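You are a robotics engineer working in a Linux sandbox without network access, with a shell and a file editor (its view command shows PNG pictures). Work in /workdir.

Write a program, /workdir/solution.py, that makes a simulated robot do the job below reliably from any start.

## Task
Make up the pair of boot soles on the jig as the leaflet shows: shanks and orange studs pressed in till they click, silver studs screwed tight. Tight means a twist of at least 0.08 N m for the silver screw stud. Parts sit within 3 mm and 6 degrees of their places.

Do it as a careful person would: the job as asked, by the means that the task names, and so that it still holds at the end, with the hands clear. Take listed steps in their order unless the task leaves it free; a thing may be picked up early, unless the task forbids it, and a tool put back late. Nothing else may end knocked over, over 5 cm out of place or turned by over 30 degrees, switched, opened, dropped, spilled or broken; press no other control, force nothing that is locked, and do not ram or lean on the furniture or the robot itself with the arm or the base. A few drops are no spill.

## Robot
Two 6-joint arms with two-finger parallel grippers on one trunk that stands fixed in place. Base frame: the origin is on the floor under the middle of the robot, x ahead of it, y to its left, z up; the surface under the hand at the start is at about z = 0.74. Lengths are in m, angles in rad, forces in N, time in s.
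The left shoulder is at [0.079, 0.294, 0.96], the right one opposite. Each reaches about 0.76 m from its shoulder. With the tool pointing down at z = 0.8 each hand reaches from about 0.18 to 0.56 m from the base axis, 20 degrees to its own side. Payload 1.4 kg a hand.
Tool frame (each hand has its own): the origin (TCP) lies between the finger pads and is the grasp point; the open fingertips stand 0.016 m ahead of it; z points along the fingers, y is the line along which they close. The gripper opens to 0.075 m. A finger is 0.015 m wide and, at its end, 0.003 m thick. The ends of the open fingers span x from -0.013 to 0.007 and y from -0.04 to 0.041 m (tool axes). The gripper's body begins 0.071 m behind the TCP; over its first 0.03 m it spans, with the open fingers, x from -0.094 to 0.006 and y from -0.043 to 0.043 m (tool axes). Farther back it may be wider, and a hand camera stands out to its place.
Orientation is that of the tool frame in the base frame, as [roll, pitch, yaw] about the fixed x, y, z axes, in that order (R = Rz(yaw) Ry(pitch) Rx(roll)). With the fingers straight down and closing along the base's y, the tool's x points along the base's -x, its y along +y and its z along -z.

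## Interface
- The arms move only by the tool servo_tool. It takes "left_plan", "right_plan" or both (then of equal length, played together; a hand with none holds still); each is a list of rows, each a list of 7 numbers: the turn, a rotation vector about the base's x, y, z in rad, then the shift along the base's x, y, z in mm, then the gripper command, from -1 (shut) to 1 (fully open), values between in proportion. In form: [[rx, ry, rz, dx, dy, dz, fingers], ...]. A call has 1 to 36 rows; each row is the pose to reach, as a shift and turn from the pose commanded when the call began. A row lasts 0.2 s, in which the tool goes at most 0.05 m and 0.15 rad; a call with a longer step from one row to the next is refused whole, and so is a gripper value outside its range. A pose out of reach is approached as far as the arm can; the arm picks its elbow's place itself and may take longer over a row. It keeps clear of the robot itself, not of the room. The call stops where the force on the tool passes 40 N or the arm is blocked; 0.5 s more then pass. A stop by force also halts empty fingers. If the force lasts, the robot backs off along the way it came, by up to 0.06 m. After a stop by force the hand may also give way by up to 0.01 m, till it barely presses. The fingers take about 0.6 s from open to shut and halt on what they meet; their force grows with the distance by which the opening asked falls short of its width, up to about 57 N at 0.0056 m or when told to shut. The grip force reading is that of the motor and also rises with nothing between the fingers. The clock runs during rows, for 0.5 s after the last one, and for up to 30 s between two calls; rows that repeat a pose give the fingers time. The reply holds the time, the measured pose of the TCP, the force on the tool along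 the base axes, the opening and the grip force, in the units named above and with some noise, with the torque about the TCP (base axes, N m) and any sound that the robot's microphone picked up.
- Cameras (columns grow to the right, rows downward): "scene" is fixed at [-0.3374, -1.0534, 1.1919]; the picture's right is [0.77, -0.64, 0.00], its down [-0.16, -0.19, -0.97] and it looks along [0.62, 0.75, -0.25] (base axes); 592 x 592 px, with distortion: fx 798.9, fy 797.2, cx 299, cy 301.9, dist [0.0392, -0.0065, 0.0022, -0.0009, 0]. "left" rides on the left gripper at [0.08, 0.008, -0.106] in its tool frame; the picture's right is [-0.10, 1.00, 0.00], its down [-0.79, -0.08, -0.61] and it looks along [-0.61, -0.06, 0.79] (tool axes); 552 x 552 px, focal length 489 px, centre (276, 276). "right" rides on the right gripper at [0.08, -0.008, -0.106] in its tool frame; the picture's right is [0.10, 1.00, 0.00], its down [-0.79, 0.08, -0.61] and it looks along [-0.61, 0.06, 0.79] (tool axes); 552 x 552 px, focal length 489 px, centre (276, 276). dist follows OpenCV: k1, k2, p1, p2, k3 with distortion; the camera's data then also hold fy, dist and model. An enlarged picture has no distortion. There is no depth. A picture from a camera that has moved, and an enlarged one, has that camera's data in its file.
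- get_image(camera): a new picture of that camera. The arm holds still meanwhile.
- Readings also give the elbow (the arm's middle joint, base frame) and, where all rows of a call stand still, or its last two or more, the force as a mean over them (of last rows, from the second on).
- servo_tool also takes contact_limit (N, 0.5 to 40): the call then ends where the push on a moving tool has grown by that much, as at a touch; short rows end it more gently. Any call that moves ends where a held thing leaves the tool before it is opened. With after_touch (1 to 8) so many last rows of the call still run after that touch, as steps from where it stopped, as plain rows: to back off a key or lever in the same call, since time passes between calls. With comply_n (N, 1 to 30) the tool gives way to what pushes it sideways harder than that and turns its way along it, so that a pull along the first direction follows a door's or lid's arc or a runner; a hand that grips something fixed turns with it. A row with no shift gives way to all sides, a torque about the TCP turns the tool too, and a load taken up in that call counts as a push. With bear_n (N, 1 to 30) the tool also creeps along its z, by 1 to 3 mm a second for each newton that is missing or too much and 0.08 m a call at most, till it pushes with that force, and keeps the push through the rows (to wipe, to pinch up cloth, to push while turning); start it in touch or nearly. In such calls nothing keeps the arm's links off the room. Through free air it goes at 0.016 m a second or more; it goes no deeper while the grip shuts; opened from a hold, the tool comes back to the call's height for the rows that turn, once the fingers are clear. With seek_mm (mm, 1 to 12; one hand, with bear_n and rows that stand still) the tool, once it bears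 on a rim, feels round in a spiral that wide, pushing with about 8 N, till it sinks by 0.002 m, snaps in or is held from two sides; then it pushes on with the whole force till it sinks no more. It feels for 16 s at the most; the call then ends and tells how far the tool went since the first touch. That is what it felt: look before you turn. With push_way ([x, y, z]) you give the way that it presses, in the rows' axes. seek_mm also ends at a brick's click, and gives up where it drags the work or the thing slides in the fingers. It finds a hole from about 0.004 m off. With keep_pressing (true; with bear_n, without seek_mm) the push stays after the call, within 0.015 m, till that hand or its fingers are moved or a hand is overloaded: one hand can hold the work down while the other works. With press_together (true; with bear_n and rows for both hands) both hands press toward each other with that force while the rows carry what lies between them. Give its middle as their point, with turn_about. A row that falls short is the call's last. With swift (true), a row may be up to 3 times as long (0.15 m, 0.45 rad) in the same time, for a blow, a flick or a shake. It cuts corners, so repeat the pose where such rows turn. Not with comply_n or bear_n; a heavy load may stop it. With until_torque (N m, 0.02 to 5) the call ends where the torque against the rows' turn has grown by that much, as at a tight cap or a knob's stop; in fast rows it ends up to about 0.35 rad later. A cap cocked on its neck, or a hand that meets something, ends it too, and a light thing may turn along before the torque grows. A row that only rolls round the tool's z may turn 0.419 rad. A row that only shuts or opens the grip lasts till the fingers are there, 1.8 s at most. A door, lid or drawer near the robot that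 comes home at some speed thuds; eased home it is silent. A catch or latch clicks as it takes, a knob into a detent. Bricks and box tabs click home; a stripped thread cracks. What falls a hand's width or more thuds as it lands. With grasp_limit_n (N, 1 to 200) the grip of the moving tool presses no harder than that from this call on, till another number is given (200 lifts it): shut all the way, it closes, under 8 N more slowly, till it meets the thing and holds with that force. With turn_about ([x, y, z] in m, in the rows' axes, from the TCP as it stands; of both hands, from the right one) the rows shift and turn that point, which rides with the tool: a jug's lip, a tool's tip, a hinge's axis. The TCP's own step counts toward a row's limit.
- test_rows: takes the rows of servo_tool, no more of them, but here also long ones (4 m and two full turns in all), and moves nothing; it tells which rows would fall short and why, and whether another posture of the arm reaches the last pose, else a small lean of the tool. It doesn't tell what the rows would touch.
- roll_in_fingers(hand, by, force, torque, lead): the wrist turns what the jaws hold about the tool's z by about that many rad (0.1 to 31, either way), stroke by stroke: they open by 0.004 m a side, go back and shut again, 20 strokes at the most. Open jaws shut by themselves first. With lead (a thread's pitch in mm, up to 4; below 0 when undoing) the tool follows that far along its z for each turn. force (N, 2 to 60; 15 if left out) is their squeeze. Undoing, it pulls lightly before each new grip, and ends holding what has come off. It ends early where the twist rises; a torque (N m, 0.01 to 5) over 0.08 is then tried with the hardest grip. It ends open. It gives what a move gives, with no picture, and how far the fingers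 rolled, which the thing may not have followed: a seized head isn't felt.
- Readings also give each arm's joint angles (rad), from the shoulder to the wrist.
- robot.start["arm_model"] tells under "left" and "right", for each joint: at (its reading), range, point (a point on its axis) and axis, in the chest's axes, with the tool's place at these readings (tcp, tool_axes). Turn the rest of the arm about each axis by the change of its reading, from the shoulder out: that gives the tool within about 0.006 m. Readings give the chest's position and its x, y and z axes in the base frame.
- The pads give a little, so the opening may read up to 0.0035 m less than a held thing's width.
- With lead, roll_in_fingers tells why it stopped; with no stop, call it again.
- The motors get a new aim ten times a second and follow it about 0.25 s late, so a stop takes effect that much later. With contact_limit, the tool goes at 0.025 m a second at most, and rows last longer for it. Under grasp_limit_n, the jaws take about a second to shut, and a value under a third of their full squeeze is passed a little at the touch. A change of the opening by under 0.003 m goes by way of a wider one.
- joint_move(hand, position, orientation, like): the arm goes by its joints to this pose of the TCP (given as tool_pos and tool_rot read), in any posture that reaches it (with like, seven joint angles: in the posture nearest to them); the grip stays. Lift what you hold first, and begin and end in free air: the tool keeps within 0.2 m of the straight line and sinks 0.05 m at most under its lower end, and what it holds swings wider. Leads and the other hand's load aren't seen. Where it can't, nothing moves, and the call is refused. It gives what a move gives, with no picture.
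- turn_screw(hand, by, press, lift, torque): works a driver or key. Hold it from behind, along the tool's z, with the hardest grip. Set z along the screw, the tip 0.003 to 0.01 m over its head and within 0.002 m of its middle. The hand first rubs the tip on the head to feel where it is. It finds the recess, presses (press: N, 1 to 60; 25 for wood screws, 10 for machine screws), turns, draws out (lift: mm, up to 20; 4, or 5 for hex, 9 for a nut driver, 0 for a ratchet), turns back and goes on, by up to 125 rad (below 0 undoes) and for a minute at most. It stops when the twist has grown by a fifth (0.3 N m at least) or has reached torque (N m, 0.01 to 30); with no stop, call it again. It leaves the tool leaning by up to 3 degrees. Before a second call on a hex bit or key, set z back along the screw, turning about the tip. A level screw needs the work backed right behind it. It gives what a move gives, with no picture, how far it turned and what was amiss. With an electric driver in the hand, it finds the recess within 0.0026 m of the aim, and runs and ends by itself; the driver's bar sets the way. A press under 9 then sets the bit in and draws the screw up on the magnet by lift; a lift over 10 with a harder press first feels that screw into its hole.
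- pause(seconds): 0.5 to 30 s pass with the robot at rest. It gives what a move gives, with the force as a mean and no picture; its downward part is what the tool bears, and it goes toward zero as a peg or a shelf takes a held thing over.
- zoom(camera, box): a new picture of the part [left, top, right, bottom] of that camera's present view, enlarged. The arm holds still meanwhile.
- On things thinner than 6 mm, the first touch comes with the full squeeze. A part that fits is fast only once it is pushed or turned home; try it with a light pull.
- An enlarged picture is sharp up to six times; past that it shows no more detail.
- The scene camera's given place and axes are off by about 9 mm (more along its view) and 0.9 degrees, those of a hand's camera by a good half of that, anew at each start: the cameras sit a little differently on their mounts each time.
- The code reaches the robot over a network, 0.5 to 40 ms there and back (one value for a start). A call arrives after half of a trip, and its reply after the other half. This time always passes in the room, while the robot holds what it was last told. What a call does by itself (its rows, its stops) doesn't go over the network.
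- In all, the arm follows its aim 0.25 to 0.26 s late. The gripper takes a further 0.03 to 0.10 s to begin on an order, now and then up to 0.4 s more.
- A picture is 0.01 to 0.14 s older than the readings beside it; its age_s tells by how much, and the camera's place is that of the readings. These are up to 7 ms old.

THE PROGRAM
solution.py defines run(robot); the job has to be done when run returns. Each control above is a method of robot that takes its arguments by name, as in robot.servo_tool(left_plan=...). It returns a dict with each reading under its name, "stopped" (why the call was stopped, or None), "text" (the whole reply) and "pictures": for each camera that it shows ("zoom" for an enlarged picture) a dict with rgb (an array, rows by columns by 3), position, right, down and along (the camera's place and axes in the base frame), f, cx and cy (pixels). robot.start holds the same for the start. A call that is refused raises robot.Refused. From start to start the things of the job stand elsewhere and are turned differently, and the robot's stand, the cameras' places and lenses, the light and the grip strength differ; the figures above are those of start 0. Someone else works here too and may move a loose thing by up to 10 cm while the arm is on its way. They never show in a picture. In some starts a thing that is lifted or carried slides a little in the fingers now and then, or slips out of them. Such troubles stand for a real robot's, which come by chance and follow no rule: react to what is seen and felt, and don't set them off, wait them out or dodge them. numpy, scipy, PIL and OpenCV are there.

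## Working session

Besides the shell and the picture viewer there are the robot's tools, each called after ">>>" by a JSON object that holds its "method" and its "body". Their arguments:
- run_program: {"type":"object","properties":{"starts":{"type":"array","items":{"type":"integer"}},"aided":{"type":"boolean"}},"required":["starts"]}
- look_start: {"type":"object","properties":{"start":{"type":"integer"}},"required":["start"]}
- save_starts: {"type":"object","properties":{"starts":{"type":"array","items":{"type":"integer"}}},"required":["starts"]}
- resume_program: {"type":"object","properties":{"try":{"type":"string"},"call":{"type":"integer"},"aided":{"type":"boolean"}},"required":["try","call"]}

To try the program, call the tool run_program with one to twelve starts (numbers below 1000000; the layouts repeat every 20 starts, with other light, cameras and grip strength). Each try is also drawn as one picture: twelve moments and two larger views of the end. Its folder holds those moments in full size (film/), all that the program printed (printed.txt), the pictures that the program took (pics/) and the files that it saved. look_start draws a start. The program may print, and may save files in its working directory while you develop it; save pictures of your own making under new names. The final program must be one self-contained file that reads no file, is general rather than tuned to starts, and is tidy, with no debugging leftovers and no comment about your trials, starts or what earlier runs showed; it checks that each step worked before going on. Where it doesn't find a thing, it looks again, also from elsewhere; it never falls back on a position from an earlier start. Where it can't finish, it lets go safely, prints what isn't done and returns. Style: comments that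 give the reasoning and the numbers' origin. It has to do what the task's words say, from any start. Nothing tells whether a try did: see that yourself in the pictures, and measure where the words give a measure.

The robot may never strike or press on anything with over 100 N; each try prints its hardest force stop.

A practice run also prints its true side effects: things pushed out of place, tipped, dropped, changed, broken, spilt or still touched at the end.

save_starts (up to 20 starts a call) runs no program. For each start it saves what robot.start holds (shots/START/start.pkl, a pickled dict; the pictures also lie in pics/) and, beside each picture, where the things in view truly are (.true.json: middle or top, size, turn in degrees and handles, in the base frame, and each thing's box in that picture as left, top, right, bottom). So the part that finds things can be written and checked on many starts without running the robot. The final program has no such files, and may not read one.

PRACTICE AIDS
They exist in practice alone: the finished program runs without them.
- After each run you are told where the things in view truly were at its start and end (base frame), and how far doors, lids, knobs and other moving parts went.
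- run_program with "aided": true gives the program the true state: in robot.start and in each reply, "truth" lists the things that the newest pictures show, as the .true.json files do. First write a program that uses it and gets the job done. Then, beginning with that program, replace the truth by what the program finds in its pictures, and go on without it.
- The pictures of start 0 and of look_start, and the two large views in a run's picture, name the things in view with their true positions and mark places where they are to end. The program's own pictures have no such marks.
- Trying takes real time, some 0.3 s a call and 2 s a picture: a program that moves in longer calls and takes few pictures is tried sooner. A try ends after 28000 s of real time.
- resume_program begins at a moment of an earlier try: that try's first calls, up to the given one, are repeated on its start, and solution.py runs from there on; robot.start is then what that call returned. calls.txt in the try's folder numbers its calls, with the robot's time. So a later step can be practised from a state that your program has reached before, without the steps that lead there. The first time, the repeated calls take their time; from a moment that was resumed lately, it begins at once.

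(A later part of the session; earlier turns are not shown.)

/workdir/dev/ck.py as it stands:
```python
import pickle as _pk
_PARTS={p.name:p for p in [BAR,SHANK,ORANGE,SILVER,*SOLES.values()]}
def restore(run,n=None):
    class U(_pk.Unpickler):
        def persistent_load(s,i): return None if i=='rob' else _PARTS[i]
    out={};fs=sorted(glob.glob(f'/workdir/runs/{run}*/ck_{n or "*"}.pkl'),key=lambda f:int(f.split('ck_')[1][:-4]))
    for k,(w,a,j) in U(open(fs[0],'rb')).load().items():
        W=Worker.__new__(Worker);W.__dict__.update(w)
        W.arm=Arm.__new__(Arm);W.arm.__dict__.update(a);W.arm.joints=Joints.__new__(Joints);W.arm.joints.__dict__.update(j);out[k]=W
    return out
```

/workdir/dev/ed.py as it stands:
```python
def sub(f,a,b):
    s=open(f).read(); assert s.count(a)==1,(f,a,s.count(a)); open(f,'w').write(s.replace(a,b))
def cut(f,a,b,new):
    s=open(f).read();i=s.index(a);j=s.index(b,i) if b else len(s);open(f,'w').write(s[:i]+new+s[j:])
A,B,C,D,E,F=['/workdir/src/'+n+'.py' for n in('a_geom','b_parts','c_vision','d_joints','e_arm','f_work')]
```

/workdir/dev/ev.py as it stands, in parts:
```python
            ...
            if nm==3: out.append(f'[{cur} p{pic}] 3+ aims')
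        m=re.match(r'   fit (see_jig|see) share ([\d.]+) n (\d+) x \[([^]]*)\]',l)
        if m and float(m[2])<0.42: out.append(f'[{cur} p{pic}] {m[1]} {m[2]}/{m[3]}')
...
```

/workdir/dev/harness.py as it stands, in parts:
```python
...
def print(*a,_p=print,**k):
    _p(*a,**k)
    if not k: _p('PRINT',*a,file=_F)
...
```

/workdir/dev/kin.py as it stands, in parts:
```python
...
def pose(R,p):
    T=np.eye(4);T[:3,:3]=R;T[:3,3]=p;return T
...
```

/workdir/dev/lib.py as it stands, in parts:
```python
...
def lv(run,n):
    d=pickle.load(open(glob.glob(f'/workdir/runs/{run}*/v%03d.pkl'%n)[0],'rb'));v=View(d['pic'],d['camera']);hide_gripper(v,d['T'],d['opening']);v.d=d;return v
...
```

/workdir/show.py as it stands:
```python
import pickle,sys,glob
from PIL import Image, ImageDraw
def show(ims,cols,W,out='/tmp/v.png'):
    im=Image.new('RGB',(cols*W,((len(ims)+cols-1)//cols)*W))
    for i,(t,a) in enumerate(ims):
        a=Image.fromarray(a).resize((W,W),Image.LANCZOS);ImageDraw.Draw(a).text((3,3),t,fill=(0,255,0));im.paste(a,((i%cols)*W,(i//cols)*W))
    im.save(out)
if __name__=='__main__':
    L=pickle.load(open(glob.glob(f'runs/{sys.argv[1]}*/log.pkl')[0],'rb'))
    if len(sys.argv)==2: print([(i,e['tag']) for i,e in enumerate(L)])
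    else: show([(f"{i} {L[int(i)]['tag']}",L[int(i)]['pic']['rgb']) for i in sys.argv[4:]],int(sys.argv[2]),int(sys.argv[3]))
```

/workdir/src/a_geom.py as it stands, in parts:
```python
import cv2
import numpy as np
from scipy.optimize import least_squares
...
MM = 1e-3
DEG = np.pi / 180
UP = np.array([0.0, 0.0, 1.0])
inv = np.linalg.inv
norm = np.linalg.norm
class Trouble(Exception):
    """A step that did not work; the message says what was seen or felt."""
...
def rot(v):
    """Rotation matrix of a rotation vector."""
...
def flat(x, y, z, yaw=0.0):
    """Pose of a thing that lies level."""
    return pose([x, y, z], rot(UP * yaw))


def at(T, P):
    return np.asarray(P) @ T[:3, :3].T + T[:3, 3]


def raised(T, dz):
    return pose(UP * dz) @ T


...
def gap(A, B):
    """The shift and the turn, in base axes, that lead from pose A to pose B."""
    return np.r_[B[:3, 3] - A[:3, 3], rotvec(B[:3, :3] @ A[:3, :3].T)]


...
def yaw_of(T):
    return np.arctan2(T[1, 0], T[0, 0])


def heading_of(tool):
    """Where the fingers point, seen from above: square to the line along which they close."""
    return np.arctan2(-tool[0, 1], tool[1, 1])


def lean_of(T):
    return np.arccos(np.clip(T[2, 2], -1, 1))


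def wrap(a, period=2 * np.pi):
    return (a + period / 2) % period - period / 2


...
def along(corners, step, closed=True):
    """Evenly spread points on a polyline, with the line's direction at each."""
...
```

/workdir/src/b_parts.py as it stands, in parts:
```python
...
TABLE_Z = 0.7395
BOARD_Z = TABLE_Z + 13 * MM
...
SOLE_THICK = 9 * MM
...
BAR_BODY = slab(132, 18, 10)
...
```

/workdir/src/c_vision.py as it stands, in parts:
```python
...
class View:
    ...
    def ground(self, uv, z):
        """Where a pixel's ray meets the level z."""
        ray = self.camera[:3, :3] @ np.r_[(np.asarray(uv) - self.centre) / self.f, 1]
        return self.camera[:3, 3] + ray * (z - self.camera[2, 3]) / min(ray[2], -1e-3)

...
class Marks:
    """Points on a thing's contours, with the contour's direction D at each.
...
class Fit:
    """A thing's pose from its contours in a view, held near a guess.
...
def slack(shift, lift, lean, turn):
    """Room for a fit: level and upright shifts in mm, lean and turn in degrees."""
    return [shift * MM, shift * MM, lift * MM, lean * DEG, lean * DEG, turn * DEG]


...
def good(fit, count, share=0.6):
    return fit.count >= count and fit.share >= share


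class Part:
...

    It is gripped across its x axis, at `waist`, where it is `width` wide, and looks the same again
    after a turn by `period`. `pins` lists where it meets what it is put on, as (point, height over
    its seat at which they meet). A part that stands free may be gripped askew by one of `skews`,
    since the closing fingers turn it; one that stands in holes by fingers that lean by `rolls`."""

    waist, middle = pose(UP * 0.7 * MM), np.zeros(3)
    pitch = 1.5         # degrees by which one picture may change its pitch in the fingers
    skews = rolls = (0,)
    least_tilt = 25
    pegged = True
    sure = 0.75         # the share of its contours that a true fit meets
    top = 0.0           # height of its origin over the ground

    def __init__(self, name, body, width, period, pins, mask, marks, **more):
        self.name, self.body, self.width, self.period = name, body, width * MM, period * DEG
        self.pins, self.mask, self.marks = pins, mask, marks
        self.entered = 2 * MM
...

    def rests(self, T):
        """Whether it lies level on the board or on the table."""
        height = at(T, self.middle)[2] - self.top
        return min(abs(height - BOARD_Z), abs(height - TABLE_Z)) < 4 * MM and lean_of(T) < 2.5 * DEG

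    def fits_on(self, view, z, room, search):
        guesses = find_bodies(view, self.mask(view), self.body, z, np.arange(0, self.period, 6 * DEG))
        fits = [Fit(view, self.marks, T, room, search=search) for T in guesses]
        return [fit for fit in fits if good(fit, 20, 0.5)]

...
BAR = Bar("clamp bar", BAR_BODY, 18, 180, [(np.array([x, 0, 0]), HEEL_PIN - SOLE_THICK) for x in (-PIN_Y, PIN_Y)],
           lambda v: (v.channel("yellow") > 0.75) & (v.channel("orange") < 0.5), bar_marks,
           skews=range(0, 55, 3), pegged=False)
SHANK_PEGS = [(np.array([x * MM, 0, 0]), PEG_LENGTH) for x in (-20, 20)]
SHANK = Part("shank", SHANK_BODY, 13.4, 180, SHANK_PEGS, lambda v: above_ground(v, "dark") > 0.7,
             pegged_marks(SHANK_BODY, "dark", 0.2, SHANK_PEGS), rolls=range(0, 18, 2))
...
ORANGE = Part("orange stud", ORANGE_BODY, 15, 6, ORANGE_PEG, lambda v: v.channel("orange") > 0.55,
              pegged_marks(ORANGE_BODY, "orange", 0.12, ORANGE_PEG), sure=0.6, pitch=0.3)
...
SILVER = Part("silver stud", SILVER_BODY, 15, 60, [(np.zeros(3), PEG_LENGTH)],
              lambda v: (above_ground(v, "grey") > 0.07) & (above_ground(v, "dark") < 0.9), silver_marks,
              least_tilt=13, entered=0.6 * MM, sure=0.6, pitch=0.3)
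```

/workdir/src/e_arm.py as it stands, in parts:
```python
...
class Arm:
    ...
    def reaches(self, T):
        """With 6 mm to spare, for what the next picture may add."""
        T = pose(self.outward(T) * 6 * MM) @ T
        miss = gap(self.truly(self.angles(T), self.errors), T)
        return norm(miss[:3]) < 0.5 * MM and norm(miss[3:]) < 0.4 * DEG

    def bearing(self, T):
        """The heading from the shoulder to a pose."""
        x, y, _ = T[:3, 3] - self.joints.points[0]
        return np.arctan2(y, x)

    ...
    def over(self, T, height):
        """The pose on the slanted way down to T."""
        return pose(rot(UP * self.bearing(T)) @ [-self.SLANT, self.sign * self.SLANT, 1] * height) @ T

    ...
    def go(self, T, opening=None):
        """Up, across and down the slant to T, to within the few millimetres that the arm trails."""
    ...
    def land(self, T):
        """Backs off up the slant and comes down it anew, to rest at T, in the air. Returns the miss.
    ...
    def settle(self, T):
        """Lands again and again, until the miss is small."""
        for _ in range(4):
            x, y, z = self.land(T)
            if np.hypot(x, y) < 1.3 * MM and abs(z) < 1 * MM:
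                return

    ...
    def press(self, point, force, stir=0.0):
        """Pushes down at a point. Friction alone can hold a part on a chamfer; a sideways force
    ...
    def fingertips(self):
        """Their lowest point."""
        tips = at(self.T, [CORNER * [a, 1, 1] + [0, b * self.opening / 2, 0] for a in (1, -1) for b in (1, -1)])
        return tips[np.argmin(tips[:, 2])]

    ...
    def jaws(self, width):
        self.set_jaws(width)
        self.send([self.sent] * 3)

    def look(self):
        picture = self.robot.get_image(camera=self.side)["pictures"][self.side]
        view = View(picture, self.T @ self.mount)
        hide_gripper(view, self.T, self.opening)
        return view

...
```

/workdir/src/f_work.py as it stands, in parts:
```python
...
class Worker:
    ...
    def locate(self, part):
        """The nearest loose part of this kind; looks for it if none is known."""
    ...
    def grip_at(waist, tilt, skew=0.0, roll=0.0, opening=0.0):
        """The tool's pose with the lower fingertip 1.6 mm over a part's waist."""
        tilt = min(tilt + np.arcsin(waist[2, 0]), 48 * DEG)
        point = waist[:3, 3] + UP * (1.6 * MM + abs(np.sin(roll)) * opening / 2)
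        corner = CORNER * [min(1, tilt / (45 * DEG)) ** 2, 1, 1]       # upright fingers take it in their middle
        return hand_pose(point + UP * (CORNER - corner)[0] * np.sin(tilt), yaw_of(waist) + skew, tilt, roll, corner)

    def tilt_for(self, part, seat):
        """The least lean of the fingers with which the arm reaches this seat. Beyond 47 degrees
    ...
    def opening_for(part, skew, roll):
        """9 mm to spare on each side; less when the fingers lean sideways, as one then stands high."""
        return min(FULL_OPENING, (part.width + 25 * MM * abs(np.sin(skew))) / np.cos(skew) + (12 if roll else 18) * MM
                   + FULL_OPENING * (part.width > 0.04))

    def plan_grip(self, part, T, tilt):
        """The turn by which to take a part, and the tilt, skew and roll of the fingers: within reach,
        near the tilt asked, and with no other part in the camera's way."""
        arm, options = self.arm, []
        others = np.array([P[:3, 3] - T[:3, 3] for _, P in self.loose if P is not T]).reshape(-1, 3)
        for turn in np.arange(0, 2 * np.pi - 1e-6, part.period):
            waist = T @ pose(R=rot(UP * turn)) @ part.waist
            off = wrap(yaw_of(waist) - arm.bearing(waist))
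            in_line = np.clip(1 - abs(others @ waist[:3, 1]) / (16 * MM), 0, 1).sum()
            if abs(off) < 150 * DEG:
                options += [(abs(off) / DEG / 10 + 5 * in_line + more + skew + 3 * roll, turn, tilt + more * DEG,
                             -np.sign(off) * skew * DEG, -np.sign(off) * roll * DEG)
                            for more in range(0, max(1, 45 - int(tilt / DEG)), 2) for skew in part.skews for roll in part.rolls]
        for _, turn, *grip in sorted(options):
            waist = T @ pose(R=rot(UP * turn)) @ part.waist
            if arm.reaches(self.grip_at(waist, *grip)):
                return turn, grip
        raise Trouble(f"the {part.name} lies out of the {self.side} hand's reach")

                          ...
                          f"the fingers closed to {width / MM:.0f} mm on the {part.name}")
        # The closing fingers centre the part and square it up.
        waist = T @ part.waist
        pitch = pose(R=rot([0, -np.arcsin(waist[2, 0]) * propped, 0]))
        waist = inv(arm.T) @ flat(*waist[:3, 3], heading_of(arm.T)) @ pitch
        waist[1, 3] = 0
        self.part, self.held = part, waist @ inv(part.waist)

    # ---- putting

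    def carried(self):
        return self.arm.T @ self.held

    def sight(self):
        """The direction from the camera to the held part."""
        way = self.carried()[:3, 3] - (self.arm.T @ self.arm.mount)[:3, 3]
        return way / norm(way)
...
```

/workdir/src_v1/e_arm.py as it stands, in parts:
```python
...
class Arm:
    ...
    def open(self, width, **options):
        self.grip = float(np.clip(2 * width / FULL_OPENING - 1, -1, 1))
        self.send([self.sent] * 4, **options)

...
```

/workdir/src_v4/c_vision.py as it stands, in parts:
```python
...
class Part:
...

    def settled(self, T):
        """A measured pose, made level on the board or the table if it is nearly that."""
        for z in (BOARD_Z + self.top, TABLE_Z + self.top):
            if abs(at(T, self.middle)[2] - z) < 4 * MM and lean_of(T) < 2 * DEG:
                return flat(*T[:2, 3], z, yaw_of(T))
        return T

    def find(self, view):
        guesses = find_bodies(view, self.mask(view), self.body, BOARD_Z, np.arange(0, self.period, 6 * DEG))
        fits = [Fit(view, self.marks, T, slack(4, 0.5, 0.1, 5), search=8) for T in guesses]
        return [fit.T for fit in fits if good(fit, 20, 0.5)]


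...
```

View /tmp/v.png

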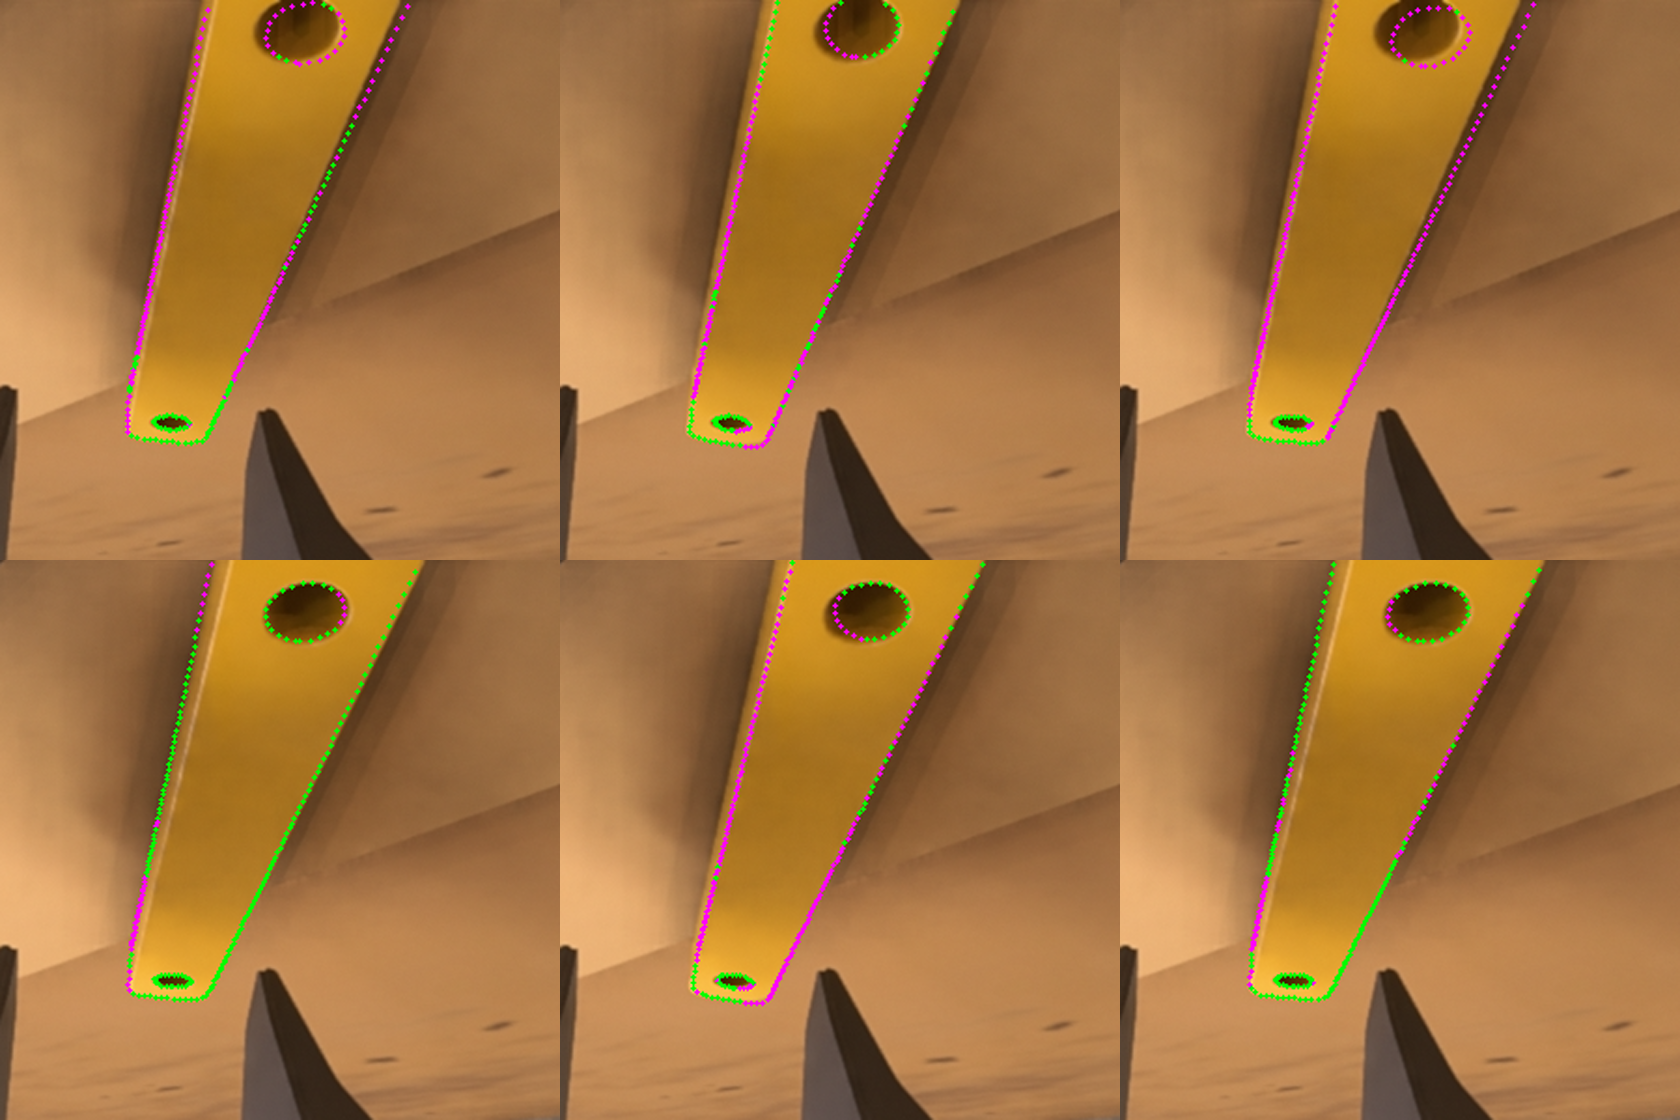

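```bash
cd /workdir && cat > /tmp/t.py <<'EOF'
exec(open('/workdir/dev/lib.py').read())
import re,os
cv2.setNumThreads(1)
old=bar_marks
TOP=BAR_BODY[-24:]
def mk(kind,ch,least,drop=False):
    def f(view,T,floor=None):
        P,D=along(TOP,1.2*MM)
        wall=(np.cross(D,UP)*(at(inv(T),view.camera[:3,3])-P)).sum(1)>0
        return old(view,T)+[Marks(P[wall],D[wall],ch,kind,least)]
    return f
variants={'old':old,'step':mk('step','colour',0.12),'yellow':mk('edge','yellow',0.1)}
cases=[]
for d in sorted(glob.glob('/workdir/runs/03[01]*')):
    cur=0;k=0
    for l in open(d+'/dev.txt'):
        if l.startswith('====='): cur=int(l.split()[1])
        if 'TEST' in l and cur==3: break
        m=re.match(r"#\d+ pic (\d+)",l)
        if m: pic=int(m[1])
        m=re.match(r"   fit see share ([\d.]+).* T \[(.*)\] \[(.*)\]",l)
        if m and cur==3 and float(m[1])>0.4 and os.path.exists(d+'/v%03d.pkl'%pic):
            k+=1
            if k%2==0: cases.append((d.split('/')[-1],pic,pose(np.array(m[2].split(),float)*MM,rot(np.array(m[3].split(),float)*DEG))))
print(len(cases))
rng=np.random.default_rng(0);res={k:[] for k in variants}
for run,pic,T in cases:
    v=lv(run,pic);G=[pose(rng.normal(size=3)*[2,2,.7]*MM)@flat(*T[:3,3],yaw_of(T)+rng.normal()*0.7*DEG) for _ in range(4)]
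    for k,mk_ in variants.items():
        fs=[Fit(v,mk_,g,slack(2,1.2,.3,2),BAR.middle,30) for g in G];b=max(fs,key=lambda f:f.count)
        res[k].append((b.share,np.mean([f.count>0.85*b.count for f in fs]),min(f.share for f in fs),np.mean([norm(f.T[:3,3]-b.T[:3,3]) for f in fs])*1e3))
for k,r in res.items():
    r=np.array(r);print(k,'best share',np.percentile(r[:,0],[0,10,50]),'converged',r[:,1].mean(),'worst share',np.percentile(r[:,2],[0,10,50]),'scatter',r[:,3].mean())
EOF
time python3 /tmp/t.py
```

```text
50
old best share [0.577 0.686 0.856] converged 0.99 worst share [0.195 0.662 0.846] scatter 0.24417532642765896
step best share [0.56  0.632 0.753] converged 1.0 worst share [0.529 0.608 0.743] scatter 0.33706170656948414
yellow best share [0.424 0.526 0.689] converged 1.0 worst share [0.41  0.512 0.684] scatter 0.25652676739149155
real	0m23.314s
user	0m22.862s
sys	0m0.560s
```

```bash
cd /workdir && cat > /tmp/e.py <<'EOF'
exec(open('/workdir/dev/ed.py').read())
cut(C,"    def rests(self, T):","    def fits_on(",'''    def settled(self, T):
        """A measured pose, made level on the board or the table if it is nearly that."""
        for z in (BOARD_Z + self.top, TABLE_Z + self.top):
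            if abs(at(T, self.middle)[2] - z) < 4 * MM and lean_of(T) < 2 * DEG:
                return flat(*T[:2, 3], z, yaw_of(T))
        return T

    def footprint(self):
        hull = cv2.convexHull(self.body[:, :2].astype(np.float32), returnPoints=False)[:, 0]
        return along(self.body[hull] * [1, 1, 0], 3 * MM)[0]

''')
sub(C,"    skews = rolls = (0,)\n","    skews = rolls = shifts = (0,)\n")
sub(C,"skews=range(0, 55, 3), pegged=False)","skews=range(0, 55, 3), shifts=(0, 20, 40), pegged=False)")
cut(F,"    def plan_grip(self","    # ---- putting",'''    def crowding(self, part, grip, skew, neighbours):
        """How many points on the neighbours' outlines the open fingers would meet, or the part as they turn it."""
        met = np.zeros(len(neighbours), bool)
        ends = at(inv(part.waist), part.body)[:, 0] + (grip.shift if False else 0)
        return met.sum()

''' if False else '''    def crowding(self, part, T, shift, skew, others):
        """How many points of the others' outlines are met by the open fingers, or by the part as they turn it."""
        waist = T @ part.waist @ pose([-shift, 0, 0])
        met = np.zeros(len(others), bool)
        for turn in np.linspace(0, skew, 5)[1:]:
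            x, y, _ = at(inv(waist @ pose(R=rot(UP * turn))), others).T
            met |= (abs(x - shift) < np.ptp(part.body[:, 0]) / 2 + 2 * MM) & (abs(y) < part.width / 2 + 2 * MM)
        # Up to a stud's height, a leaning finger is 40 mm long and 5 mm thick.
        met |= (abs(x + 8 * MM) < 20 * MM) & (abs(y) < self.opening_for(part, skew, 0) / 2 + 5 * MM)
        return met.sum()

    def plan_grip(self, part, T, tilt):
        """The turn by which to take a part, how far short of its waist, and the tilt, skew and roll of
        the fingers: within reach, near the tilt asked, and with the other parts out of the way."""
        arm, options = self.arm, []
        others = np.vstack([np.zeros((0, 3))] + [at(P, kind.footprint()) for kind, P in self.loose if P is not T])
        places = np.array([P[:3, 3] - T[:3, 3] for _, P in self.loose if P is not T]).reshape(-1, 3)
        for turn in np.arange(0, 2 * np.pi - 1e-6, part.period):
            turned = T @ pose(R=rot(UP * turn))
            off = wrap(yaw_of(turned @ part.waist) - arm.bearing(turned @ part.waist))
            if abs(off) > 150 * DEG:
                continue
            way = -np.sign(off) * DEG
            in_line = np.clip(1 - abs(places @ turned[:3, 1]) / (16 * MM), 0, 1).sum()      # these spoil the view
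            for shift, skew in product(part.shifts, part.skews):
                cost = (abs(off) / DEG / 10 + 5 * in_line + shift + skew
                        + 30 * self.crowding(part, turned, shift * MM, skew * way, others))
                options += [(cost + more + 3 * roll, turn, shift * MM, tilt + more * DEG, skew * way, roll * way)
                            for more, roll in product(range(0, max(1, 45 - int(tilt / DEG)), 2), part.rolls)]
        for _, turn, shift, *grip in sorted(options):
            if arm.reaches(self.grip_at(T @ pose(R=rot(UP * turn)) @ part.waist @ pose([-shift, 0, 0]), *grip)):
                return turn, shift, grip
        raise Trouble(f"the {part.name} lies out of the {self.side} hand's reach")

    def see_loose(self, part, guess, room):
        fit = Fit(self.arm.look(), part.marks, guess, room, part.middle, 30)
        # Glare can wipe out half of a long outline, but what is left is still plenty.
        if not (good(fit, 30, 0.5) or good(fit, 45, 0.33)) or norm(gap(guess, fit.T)[:3]) > 15 * MM:
            self.loose = []
            raise Trouble(f"the {part.name} is no longer where it was seen")
        return fit.T

    def take(self, part, tilt):
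        arm = self.arm
        T = self.locate(part)
        turn, shift, grip = self.plan_grip(part, T, tilt)
        self.loose = [(kind, P) for kind, P in self.loose if P is not T]
        opening = self.opening_for(part, *grip[1:])
        T, waist = T @ pose(R=rot(UP * turn)), part.waist @ pose([-shift, 0, 0])

        def tool():
            return self.grip_at(T @ waist, *grip, opening)

        arm.go(arm.over(tool(), 22 * MM), opening)
        if part.settled(T) is T:        # it seems to be propped up on something; only a close look tells
            T = self.see_loose(part, T, slack(4, 4, 3, 2))
        propped = part.settled(T) is T
        T = self.see_loose(part, part.settled(T), slack(2, 1.2, 0.3, 2))
        arm.land(raised(tool(), 1.5 * MM))
        T = self.see_loose(part, T, slack(2, 1, 0.3, 2))
        if part is not self.sole and not propped:
            # The camera sees a small part at a grazing angle, so its distance hangs on the height
            # of the ground. A light touch with the fingertips tells that height. The touch also
            # takes up play in the joints, so the place across the fingers is kept from before it.
            arm.press(arm.fingertips(), 2)
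            touched = self.see_loose(part, raised(T, arm.fingertips()[2] - T[2, 3]), slack(3, 0.2, 0.3, 2))
            across = rot(UP * heading_of(arm.T))[:, 1]
            T = pose(across * (gap(touched, T)[:3] @ across)) @ touched
        arm.settle(tool())
        # Fingers that close much askew ride up on a part, so they only turn it, for the next try.
        askew = abs(grip[1]) > 31 * DEG
        arm.jaws(part.width + 8 * MM if askew else 0)
        width, arm.clicked = arm.opening, False
        if askew or abs(width - part.width) > 4 * MM:
            arm.jaws(opening)
            self.loose = []
            raise Trouble(f"the {part.name} lay askew" if askew else
                          f"the fingers closed to {width / MM:.0f} mm on the {part.name}")
        # The closing fingers centre the part and square it up, but leave its pitch.
        T = T @ waist
        T = inv(arm.T) @ flat(*T[:3, 3], heading_of(arm.T)) @ pose(R=rot([0, -np.arcsin(T[2, 0]) * propped, 0]))
        T[1, 3] = 0
        self.part, self.held = part, T @ inv(waist)

''')
sub(A,"import cv2\n","from itertools import product\n\nimport cv2\n")
EOF
python3 /tmp/e.py; sed -i 's/(see_jig|see)/(see_jig|see_loose|see)/' dev/ev.py
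cat > /tmp/t.py <<'EOF'
exec(open('/workdir/dev/lib.py').read());exec(open('/workdir/dev/ck.py').read())
import time
W=restore('031_start42',74)['right'] if glob.glob('/workdir/runs/031_start42/ck_74.pkl') else None
print([(k.name,(T[:2,3]*1e3).round()) for k,T in W.loose])
base=[(k,T) for k,T in W.loose if k is not BAR];tilt=W.tilt_for(BAR,flat(0,0,SOLE_THICK,np.pi/2));print(tilt/DEG)
for x,y,a in [(656,-326,91),(628,-368,88),(622,-315,90),(630,-315,90),(640,-315,90),(628,-290,90),(628,-340,95),(600,-420,90),(655,-400,80),(570,-400,90),(660,-290,90)]:
    T=flat(x*MM,y*MM,BOARD_Z,a*DEG);W.loose=base+[(BAR,T)];t=time.time()
    turn,shift,grip=W.plan_grip(BAR,T,tilt)
    others=np.vstack([at(P,k.footprint()) for k,P in base])
    print(x,y,a,'heading',round(wrap(a*DEG+turn+grip[1])/DEG),'shift',shift,np.round(np.array(grip)/DEG),'crowd',W.crowding(BAR,T@pose(R=rot(UP*turn)),shift,grip[1],others),'%.1fs'%(time.time()-t))
W.loose=base
for p in (SHANK,ORANGE,SILVER):
    T=W.locate(p);t=time.time();print(p.name,W.plan_grip(p,T,30*DEG),'%.1fs'%(time.time()-t))
EOF
ls runs/031_start42/ck*; python3 /tmp/t.py
```

```text
runs/031_start42/ck_181.pkl
runs/031_start42/ck_28.pkl
runs/031_start42/ck_51.pkl
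runs/031_start42/ck_74.pkl
[('clamp bar', array([ 656., -326.])), ('shank', array([ 596., -317.])), ('orange stud', array([ 501., -344.])), ('orange stud', array([ 500., -294.])), ('orange stud', array([ 546., -343.])), ('orange stud', array([ 545., -293.])), ('silver stud', array([ 456., -345.])), ('silver stud', array([ 455., -295.]))]
25.0
656 -326 91 heading -56 shift 0.0 [43. 33.  0.] crowd 0 2.4s
628 -368 88 heading 52 shift 0.0 [ 35. -36.  -0.] crowd 0 1.3s
622 -315 90 heading -63 shift 0.04 [39. 27.  0.] crowd 5 0.9s
630 -315 90 heading -57 shift 0.04 [35. 33.  0.] crowd 0 1.9s
640 -315 90 heading -51 shift 0.04 [35. 39.  0.] crowd 0 3.6s
628 -290 90 heading -57 shift 0.02 [35. 33.  0.] crowd 0 1.4s
628 -340 95 heading 50 shift 0.04 [ 37. -45.  -0.] crowd 0 2.1s
600 -420 90 heading -78 shift 0.0 [31. 12.  0.] crowd 0 0.4s
655 -400 80 heading 41 shift 0.0 [ 43. -39.  -0.] crowd 0 3.4s
570 -400 90 heading -90 shift 0.0 [25.  0.  0.] crowd 0 0.0s
660 -290 90 heading 54 shift 0.0 [ 43. -36.  -0.] crowd 0 2.9s
shank (np.float64(3.141592653589793), 0.0, [0.5235987755982988, np.float64(0.0), np.float64(0.10471975511965978)]) 0.2s
orange stud (np.float64(0.4188790204786391), 0.0, [0.5235987755982988, np.float64(-0.0), np.float64(-0.0)]) 0.0s
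silver stud (np.float64(0.0), 0.0, [0.5235987755982988, np.float64(-0.0), np.float64(-0.0)]) 0.0s
```

```bash
cd /workdir && ls && cat build.sh && cat dev/cfg.py && wc -l src/*.py && cat dev/harness.py dev/real.py
```

```text
__pycache__
build.sh
dev
mont.py
pics
runs
shots
show.py
sl.sh
solution.py
src
src_v1
src_v2
src_v3
src_v4
src_v5
src_v6
src_v7
start0
tw.sh
#!/bin/bash
# usage: build.sh [suffix files]
cd /workdir; cat src/[a-y]_*.py "$@" > solution.py; python3 -m py_compile solution.py; wc -l solution.py
RESUME=None;RLAST=17;LAST=4;SALT=0;DROPS=[1,2,3,3]
  119 src/a_geom.py
   74 src/b_parts.py
  438 src/c_vision.py
   47 src/d_joints.py
  236 src/e_arm.py
  514 src/f_work.py
   34 src/g_run.py
 1462 total

# ======================= development harness =======================
import pickle as _pk, os as _os, time as _tm, sys as _sys, traceback as _tb
np.set_printoptions(precision=1,suppress=True,linewidth=220,formatter={'float':lambda x:'%.1f'%x})
_F=open('dev.txt','w',buffering=1)
def LOG(*a): print(*a,file=_F)
def mmdeg(g): return np.r_[g[:3]*1e3,g[3:6]/DEG,g[6:]]
class Rob:
    def __init__(s,r,n=0): s.r=r;s.n=n;s.pics=0;s.start=r.start;s.Refused=r.Refused;s.truth=r.start.get('truth')
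    def __getattr__(s,k):
        f=getattr(s.r,k)
        def g(**kw):
            s.n+=1;t0=_tm.time();out=f(**kw)
            if 'truth' in out: s.truth=out['truth']
            if 'pictures' in out and out['pictures']: s.pics+=1
            fr=_sys._getframe(1);st=[]
            while fr and len(st)<4:
                if fr.f_code.co_name[0] not in '_<' and fr.f_code.co_name not in('play','see'): st.append(fr.f_code.co_name)
                fr=fr.f_back
            h='left' if 'left_plan' in kw or kw.get('hand')=='left' or kw.get('camera')=='left' else 'right'
            opt={a:b for a,b in kw.items() if not a.endswith('_plan')}
            if k in('get_image','zoom'): LOG(f'#{s.n} pic {s.pics} {h}',st[1:3],'%.1fs'%(_tm.time()-t0));return out
            known=('mean force','stops so far','_tool_','_ft_','_grip','_joint a','_elbow','chest','truth','text','pictures','time_s','stopped','joints allow')
            extra={a:b for a,b in out.items() if not any(x in a for x in known)}
            rows=kw.get(h+'_plan')
            LOG(f'#{s.n} t={out.get("time_s")} {k if k!="servo_tool" else ""} {h}',"<".join(st[1:]),opt or '',(len(rows),np.array(rows[-1][3:6])) if rows else '','->',np.array(out[h+'_tool_pos'])*1e3,'F',out[h+'_ft_force'],'M',out[h+'_ft_torque'],'w',out[h+'_grip_width'],out[h+'_gripper_force'],out['stopped'] or '',extra or '','%.1fs'%(_tm.time()-t0))
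            odd=[l for l in out['text'].split('\n') if not any(l.startswith(p) for p in('left_','right_','time_s','chest','left joints','right joints','truth'))]
            if odd: LOG('   TEXT',odd)
            return out
        return g
ROB=None
_fit0=Fit.__init__;_ov={}
def _fit(self,view,marks,guess,*a,**k):
    _fit0(self,view,marks,guess,*a,**k)
    who=_sys._getframe(1).f_code.co_name
    if who=='find_mount': LOG('   mount',round(self.share,2),mmdeg(self.x));return
    LOG('   fit',who,'share %.2f n %d'%(self.share,self.count),'x',mmdeg(self.x),'doubt',mmdeg(self.doubt[:6]),'T',self.T[:3,3]*1e3,rotvec(self.T[:3,:3])/DEG)
    if _ov.get('n')!=ROB.pics: _ov.update(n=ROB.pics,A=cv2.resize(view.rgb,None,fx=2,fy=2,interpolation=cv2.INTER_CUBIC))
    A=_ov['A']
    for m,P,uv,n,_ in self.laid():
        off,ok=m.trace(view,uv,n,2)
        for u,o,kk in zip(uv,off,ok): cv2.circle(A,(int(u[0]*2),int(u[1]*2)),0,(0,255,0) if kk and abs(o)<1.2 else (255,0,255),2)
    cv2.imwrite('o%03d.jpg'%ROB.pics,A[...,::-1],[1,85])
Fit.__init__=_fit
_look0=Arm.look
def _look(self,*a,**k):
    v=_look0(self,*a,**k)
    _pk.dump(dict(pic=v.picture,camera=v.camera,T=self.T,q=self.q,opening=self.opening,side=self.side,truth=ROB.truth),open('v%03d.pkl'%ROB.pics,'wb'))
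    return v
Arm.look=_look
_PARTS={p.name:p for p in [BAR,SHANK,ORANGE,SILVER,*SOLES.values()]}
def checkpoint(name,W):
    class P(_pk.Pickler):
        def persistent_id(s,o): return 'rob' if o is ROB else o.name if isinstance(o,Part) else None
    st={k:({a:b for a,b in vars(w).items() if a not in('arm',)},{a:b for a,b in vars(w.arm).items() if a not in('joints','reply')},vars(w.arm.joints)) for k,w in W.items()}
    P(open(f'ck_{ROB.n}.pkl','wb')).dump(st);LOG('CHECKPOINT',name,ROB.n)
def restore(run,n):
    import glob
    class U(_pk.Unpickler):
        def persistent_load(s,i): return ROB if i=='rob' else _PARTS[i]
    out={}
    for k,(w,a,j) in U(open(glob.glob(f'/workdir/runs/{run}*/ck_{n}.pkl')[0],'rb')).load().items():
        W=Worker.__new__(Worker);W.__dict__.update(w)
        W.arm=Arm.__new__(Arm);W.arm.__dict__.update(a);W.arm.joints=Joints.__new__(Joints);W.arm.joints.__dict__.update(j);out[k]=W
    return out
_miss0=Worker.misses
def _miss(self,seat):
    m=_miss0(self,seat);R=rot(UP*self.arm.bearing(seat));LOG('   MISS',self.part.name,(m@R*1e3).round(1).tolist(),'lean',rotvec(self.carried()[:3,:3]@seat[:3,:3].T)/DEG,'held',self.held[:3,3]*1e3,'tilt %.1f'%(180-lean_of(self.arm.T)/DEG));return m
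Worker.misses=_miss
_creep0=Arm.creep
_land0=Arm.land
def _land(self,T):
    m=_land0(self,T);R=rot(UP*self.bearing(self.T));e=gap(T,self.T)
    LOG('   LAND lead',self.lead[:3]@R*1e3,self.lead[3:]/DEG,'off',e[:3]@R*1e3,e[3:]/DEG);return m
_press0=Arm.press
def _press(self,*a,**k):
    T=self.T;out=_press0(self,*a,**k);R=rot(UP*self.bearing(T));e=gap(T,self.T)
    LOG('   PRESS',a[1:],k,'moved',e[:3]@R*1e3,e[3:]/DEG);return out
Arm.press=_press
Arm.land=_land
def print(*a,_p=print,**k):
    _p(*a,**k)
    if not k: _p('PRINT',*a,file=_F)
def _creep(self,*stops,**k):
    w=gap(self.T,stops[-1]);R=rot(UP*self.bearing(self.T));_creep0(self,*stops,**k);e=gap(stops[-1],self.T)
    LOG('   CREEP',_sys._getframe(1).f_code.co_name,'way',w[:3]@R*1e3,w[3:]/DEG,'off',e[:3]@R*1e3,e[3:]/DEG)
Arm.creep=_creep
_send0=Arm.send;_MV=open('moves.pkl','wb')
def _send(self,poses,**k):
    q0=self.q;c0=self.joints.solve(self.sent,self.q,False)
    out=_send0(self,poses,**k)
    prev=[T for T in poses if not np.allclose(T,poses[-1])]
    c=self.joints.solve(self.sent,self.q,False)
    _pk.dump(dict(n=ROB.n,side=self.side,q0=q0,c0=c0,q=self.q,c=c,cprev=self.joints.solve(prev[-1],self.q,False) if prev else c0,who=[_sys._getframe(i).f_code.co_name for i in(1,2)],rows=len(poses),opening=self.opening,out=out),_MV);_MV.flush()
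    return out
Arm.send=_send
def zoomat(side,box): return ROB.zoom(camera=side,box=[int(b) for b in box])
_W={};_init0=Worker.__init__
def _init(self,robot,side,fitted): _init0(self,robot,side,fitted);_W[side]=self
Worker.__init__=_init
class _Stop(Exception): pass
def _wrap(name):
    f=getattr(Worker,name)
    def _g(self,part,seat):
        k=len(self.fitted)+1
        checkpoint('before %d'%k,_W)
        if k>LAST: raise _Stop
        LOG('=====',k,self.side,part.name,_tm.strftime('%H:%M:%S'));return f(self,part,seat)
    setattr(Worker,name,_g)
for _n in('lay','press_in','screw_in'): _wrap(_n)
_survey0=Worker.survey
def _survey(w):
    _survey0(w);LOG('errors',w.arm.errors/DEG,'mount',w.arm.mount[:3,3]*1e3,'jig',w.jig[:3,3]*1e3,rotvec(w.jig[:3,:3])/DEG)
Worker.survey=_survey
_run0=run
def run(robot):
    global ROB
    ROB=Rob(robot)
    try: _run0(ROB)
    except _Stop: pass
```

```bash
cd /workdir && cat src/a_geom.py src/b_parts.py
```

```text
from itertools import product

import cv2
import numpy as np
from scipy.optimize import least_squares
from scipy.spatial.transform import Rotation

MM = 1e-3
DEG = np.pi / 180
UP = np.array([0.0, 0.0, 1.0])
inv = np.linalg.inv
norm = np.linalg.norm


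class Trouble(Exception):
    """A step that did not work; the message says what was seen or felt."""


# ---------------------------------------------------------------- geometry

def rot(v):
    """Rotation matrix of a rotation vector."""
    a = norm(v)
    if a < 1e-12:
        return np.eye(3)
    x, y, z = np.asarray(v) / a
    k = np.array([[0, -z, y], [z, 0, -x], [-y, x, 0]])
    return np.eye(3) + np.sin(a) * k + (1 - np.cos(a)) * k @ k


def rotvec(R):
    return Rotation.from_matrix(R).as_rotvec()


def squared(R):
    """The rotation nearest to a matrix of rounded numbers."""
    u, _, vt = np.linalg.svd(R)
    return u @ vt


def pose(p=(0, 0, 0), R=None):
    T = np.eye(4)
    T[:3, 3] = p
    if R is not None:
        T[:3, :3] = R
    return T


def flat(x, y, z, yaw=0.0):
    """Pose of a thing that lies level."""
    return pose([x, y, z], rot(UP * yaw))


def at(T, P):
    return np.asarray(P) @ T[:3, :3].T + T[:3, 3]


def raised(T, dz):
    return pose(UP * dz) @ T


def about(point, turn):
    """The motion that turns by a rotation vector about a point."""
    R = rot(turn)
    return pose(point - R @ point, R)


def gap(A, B):
    """The shift and the turn, in base axes, that lead from pose A to pose B."""
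    return np.r_[B[:3, 3] - A[:3, 3], rotvec(B[:3, :3] @ A[:3, :3].T)]


def nudged(T, step):
    return pose(T[:3, 3] + step[:3], rot(step[3:]) @ T[:3, :3])


def yaw_of(T):
    return np.arctan2(T[1, 0], T[0, 0])


def heading_of(tool):
    """Where the fingers point, seen from above: square to the line along which they close."""
    return np.arctan2(-tool[0, 1], tool[1, 1])


def lean_of(T):
    return np.arccos(np.clip(T[2, 2], -1, 1))


def wrap(a, period=2 * np.pi):
    return (a + period / 2) % period - period / 2


def circle(r, z=0.0, n=32, centre=(0, 0)):
    """Points round a level circle, anticlockwise from above."""
    a = np.arange(n) * 2 * np.pi / n
    return np.c_[centre[0] + r * np.cos(a), centre[1] + r * np.sin(a), np.full(n, z)]


def along(corners, step, closed=True):
    """Evenly spread points on a polyline, with the line's direction at each."""
    ends = np.roll(corners, -1, 0) if closed else corners[1:]
    d = ends - corners[:len(ends)]
    length = norm(d, axis=1)
    run = np.r_[0, np.cumsum(length)]
    s = np.arange(step / 2, run[-1], step)
    i = np.searchsorted(run, s) - 1
    return corners[i] + d[i] * ((s - run[i]) / length[i])[:, None], d[i] / length[i, None]


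def hand_pose(point, heading, tilt, roll=0.0, held=(0, 0, 0)):
    """Tool pose that brings the tool point `held` to `point`.

    The fingers point down and lean by `tilt` toward `heading`, and close level, across the
    heading. `roll` leans them to the left of the heading."""
    R = rot(UP * heading) @ rot([roll, 0, 0]) @ rot([0, -tilt, 0]) @ np.diag([-1.0, 1, -1])
    return pose(point - R @ np.asarray(held, float), R)


# ---------------------------------------------------------------- the parts
# Sizes were measured in enlarged pictures. A sole's frame has its origin on the top face, at
# the hole for the heel pin, and x toward the toe. The right sole is given; the left mirrors it.

TABLE_Z = 0.7395
BOARD_Z = TABLE_Z + 13 * MM
JIG_Z = TABLE_Z + 12 * MM
SOLE_THICK = 9 * MM
SOLE_X = [-71, -65, -59, -52.5, -46, -27, -18, -1, 9, 27, 36, 46, 56, 66, 76, 85, 95, 104, 114,
          130, 139, 151, 161, 169, 176, 183]
SOLE_INNER = [11.7, 23.1, 28.2, 31.5, 32, 32, 31, 27.4, 25.5, 22.2, 21.2, 21.5, 24.6, 29, 33.3,
              38.4, 43, 44, 43.8, 43.1, 42, 38.8, 35.2, 30.8, 25.3, 15.4]
SOLE_OUTER = [-11.7, -23.1, -28.2, -31.5, -32, -32, -31, -28.4, -28, -28.4, -28.8, -29.7, -32.4,
              -35.7, -38.5, -41.4, -43.5, -43.9, -43.1, -40.3, -37.7, -32, -25.9, -19.4, -11.6, 1.6]
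PIN_HOLES = [(0, 0), (125, 2)]
SHANK_HOLES = [(30, -3), (70, -3)]
ORANGE_HOLES = [(148, 24), (148, -17), (102, 29), (102, -29)]
SILVER_HOLES = [(-43, 19), (-43, -19)]
RING_RADIUS = 9 * MM
HEEL_PIN, TOE_PIN = 24 * MM, 12 * MM        # heights over the jig
PIN_Y = 54 * MM                             # the heel pins stand this far to each side of the jig's middle
PLATE = np.array([[-75, -114.6, 0], [186, -114.6, 0], [186, 114.6, 0], [-75, 114.6, 0]]) * MM      # the jig's top
SIDES = {"left": 1, "right": -1}
MIDDLE = np.array([50, 0, 0]) * MM          # of a sole, and of the jig, in their own frames
BENCH = ((0.25, 0.8), (-0.65, 0.65))        # the part of the bench that the arms can reach


def on_sole(side, xy):
    """Points of the right sole, in mm, in the frame of this side's sole."""
    xy = np.array(xy, float)
    return np.concatenate([xy * [MM, -SIDES[side] * MM], np.zeros(xy.shape[:-1] + (1,))], -1)


def sole_outline(side):
    """Anticlockwise from above."""
    xy = np.r_[np.c_[SOLE_X, SOLE_OUTER], np.c_[SOLE_X, SOLE_INNER][::-1]]
    return on_sole(side, xy if side == "right" else xy[::-1])


def sole_seat(side):
    """A seated sole in the jig's frame, whose origin is on its top, between the heel pins."""
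    return pose([0, SIDES[side] * PIN_Y, SOLE_THICK])


def lathe(profile):
    return np.vstack([circle(r * MM, z * MM) for r, z in profile])


def slab(length, width, height):
    """Corners of a block with rounded ends and a bevelled top: long along x, its underside at z = 0."""
    def ring(radius, z):
        arc = circle(radius, n=24) @ rot(UP * np.pi / 24).T
        return arc + np.sign(arc) * [length / 2 - 4.5, width / 2 - 4.5, 0] + UP * z
    return np.vstack([ring(4.5, 0), ring(4.5, height - 0.6), ring(3.9, height)]) * MM


# Convex bodies, each with its origin in the middle of the face that it rests on.
ORANGE_BODY = lathe([(7.4, 0), (7.4, 7.7), (5.05, 12.9), (4.6, 13.4)])
HEXAGON, HEXAGON_HEIGHT = circle(8.66 * MM, n=6), 9 * MM
SILVER_CONE = lathe([(7, 9), (5.1, 15.4), (4.5, 16)])
SILVER_BODY = np.vstack([HEXAGON, HEXAGON + UP * HEXAGON_HEIGHT, SILVER_CONE])
SHANK_BODY = slab(56, 13.4, 8.6)
BAR_BODY = slab(132, 18, 10)
PEG_LENGTH, ORANGE_PEG_LENGTH = 7 * MM, 6.5 * MM
THREAD_LENGTH, THREAD_PITCH = 5.8 * MM, 1 * MM      # a silver stud's first 1.2 mm go in without turning

# A finger's outline as its camera sees it, in tool axes with y counted from the pad: the outer
# edge from root to tip, the tip, and the pad's slanted back edge.
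FINGER = np.array([[8.0, 19.2, -40], [7.7, 7.5, -10.9], [7.5, 2.6, 17.2], [6.6, 0, 16],
                   [-6.9, 0.2, 16], [-53, 2.3, -40]]) * MM
CORNER = np.array([8.2, 0, 16.5]) * MM      # the fingertips' lowest point when the tool leans forward
FULL_OPENING = 0.075
```

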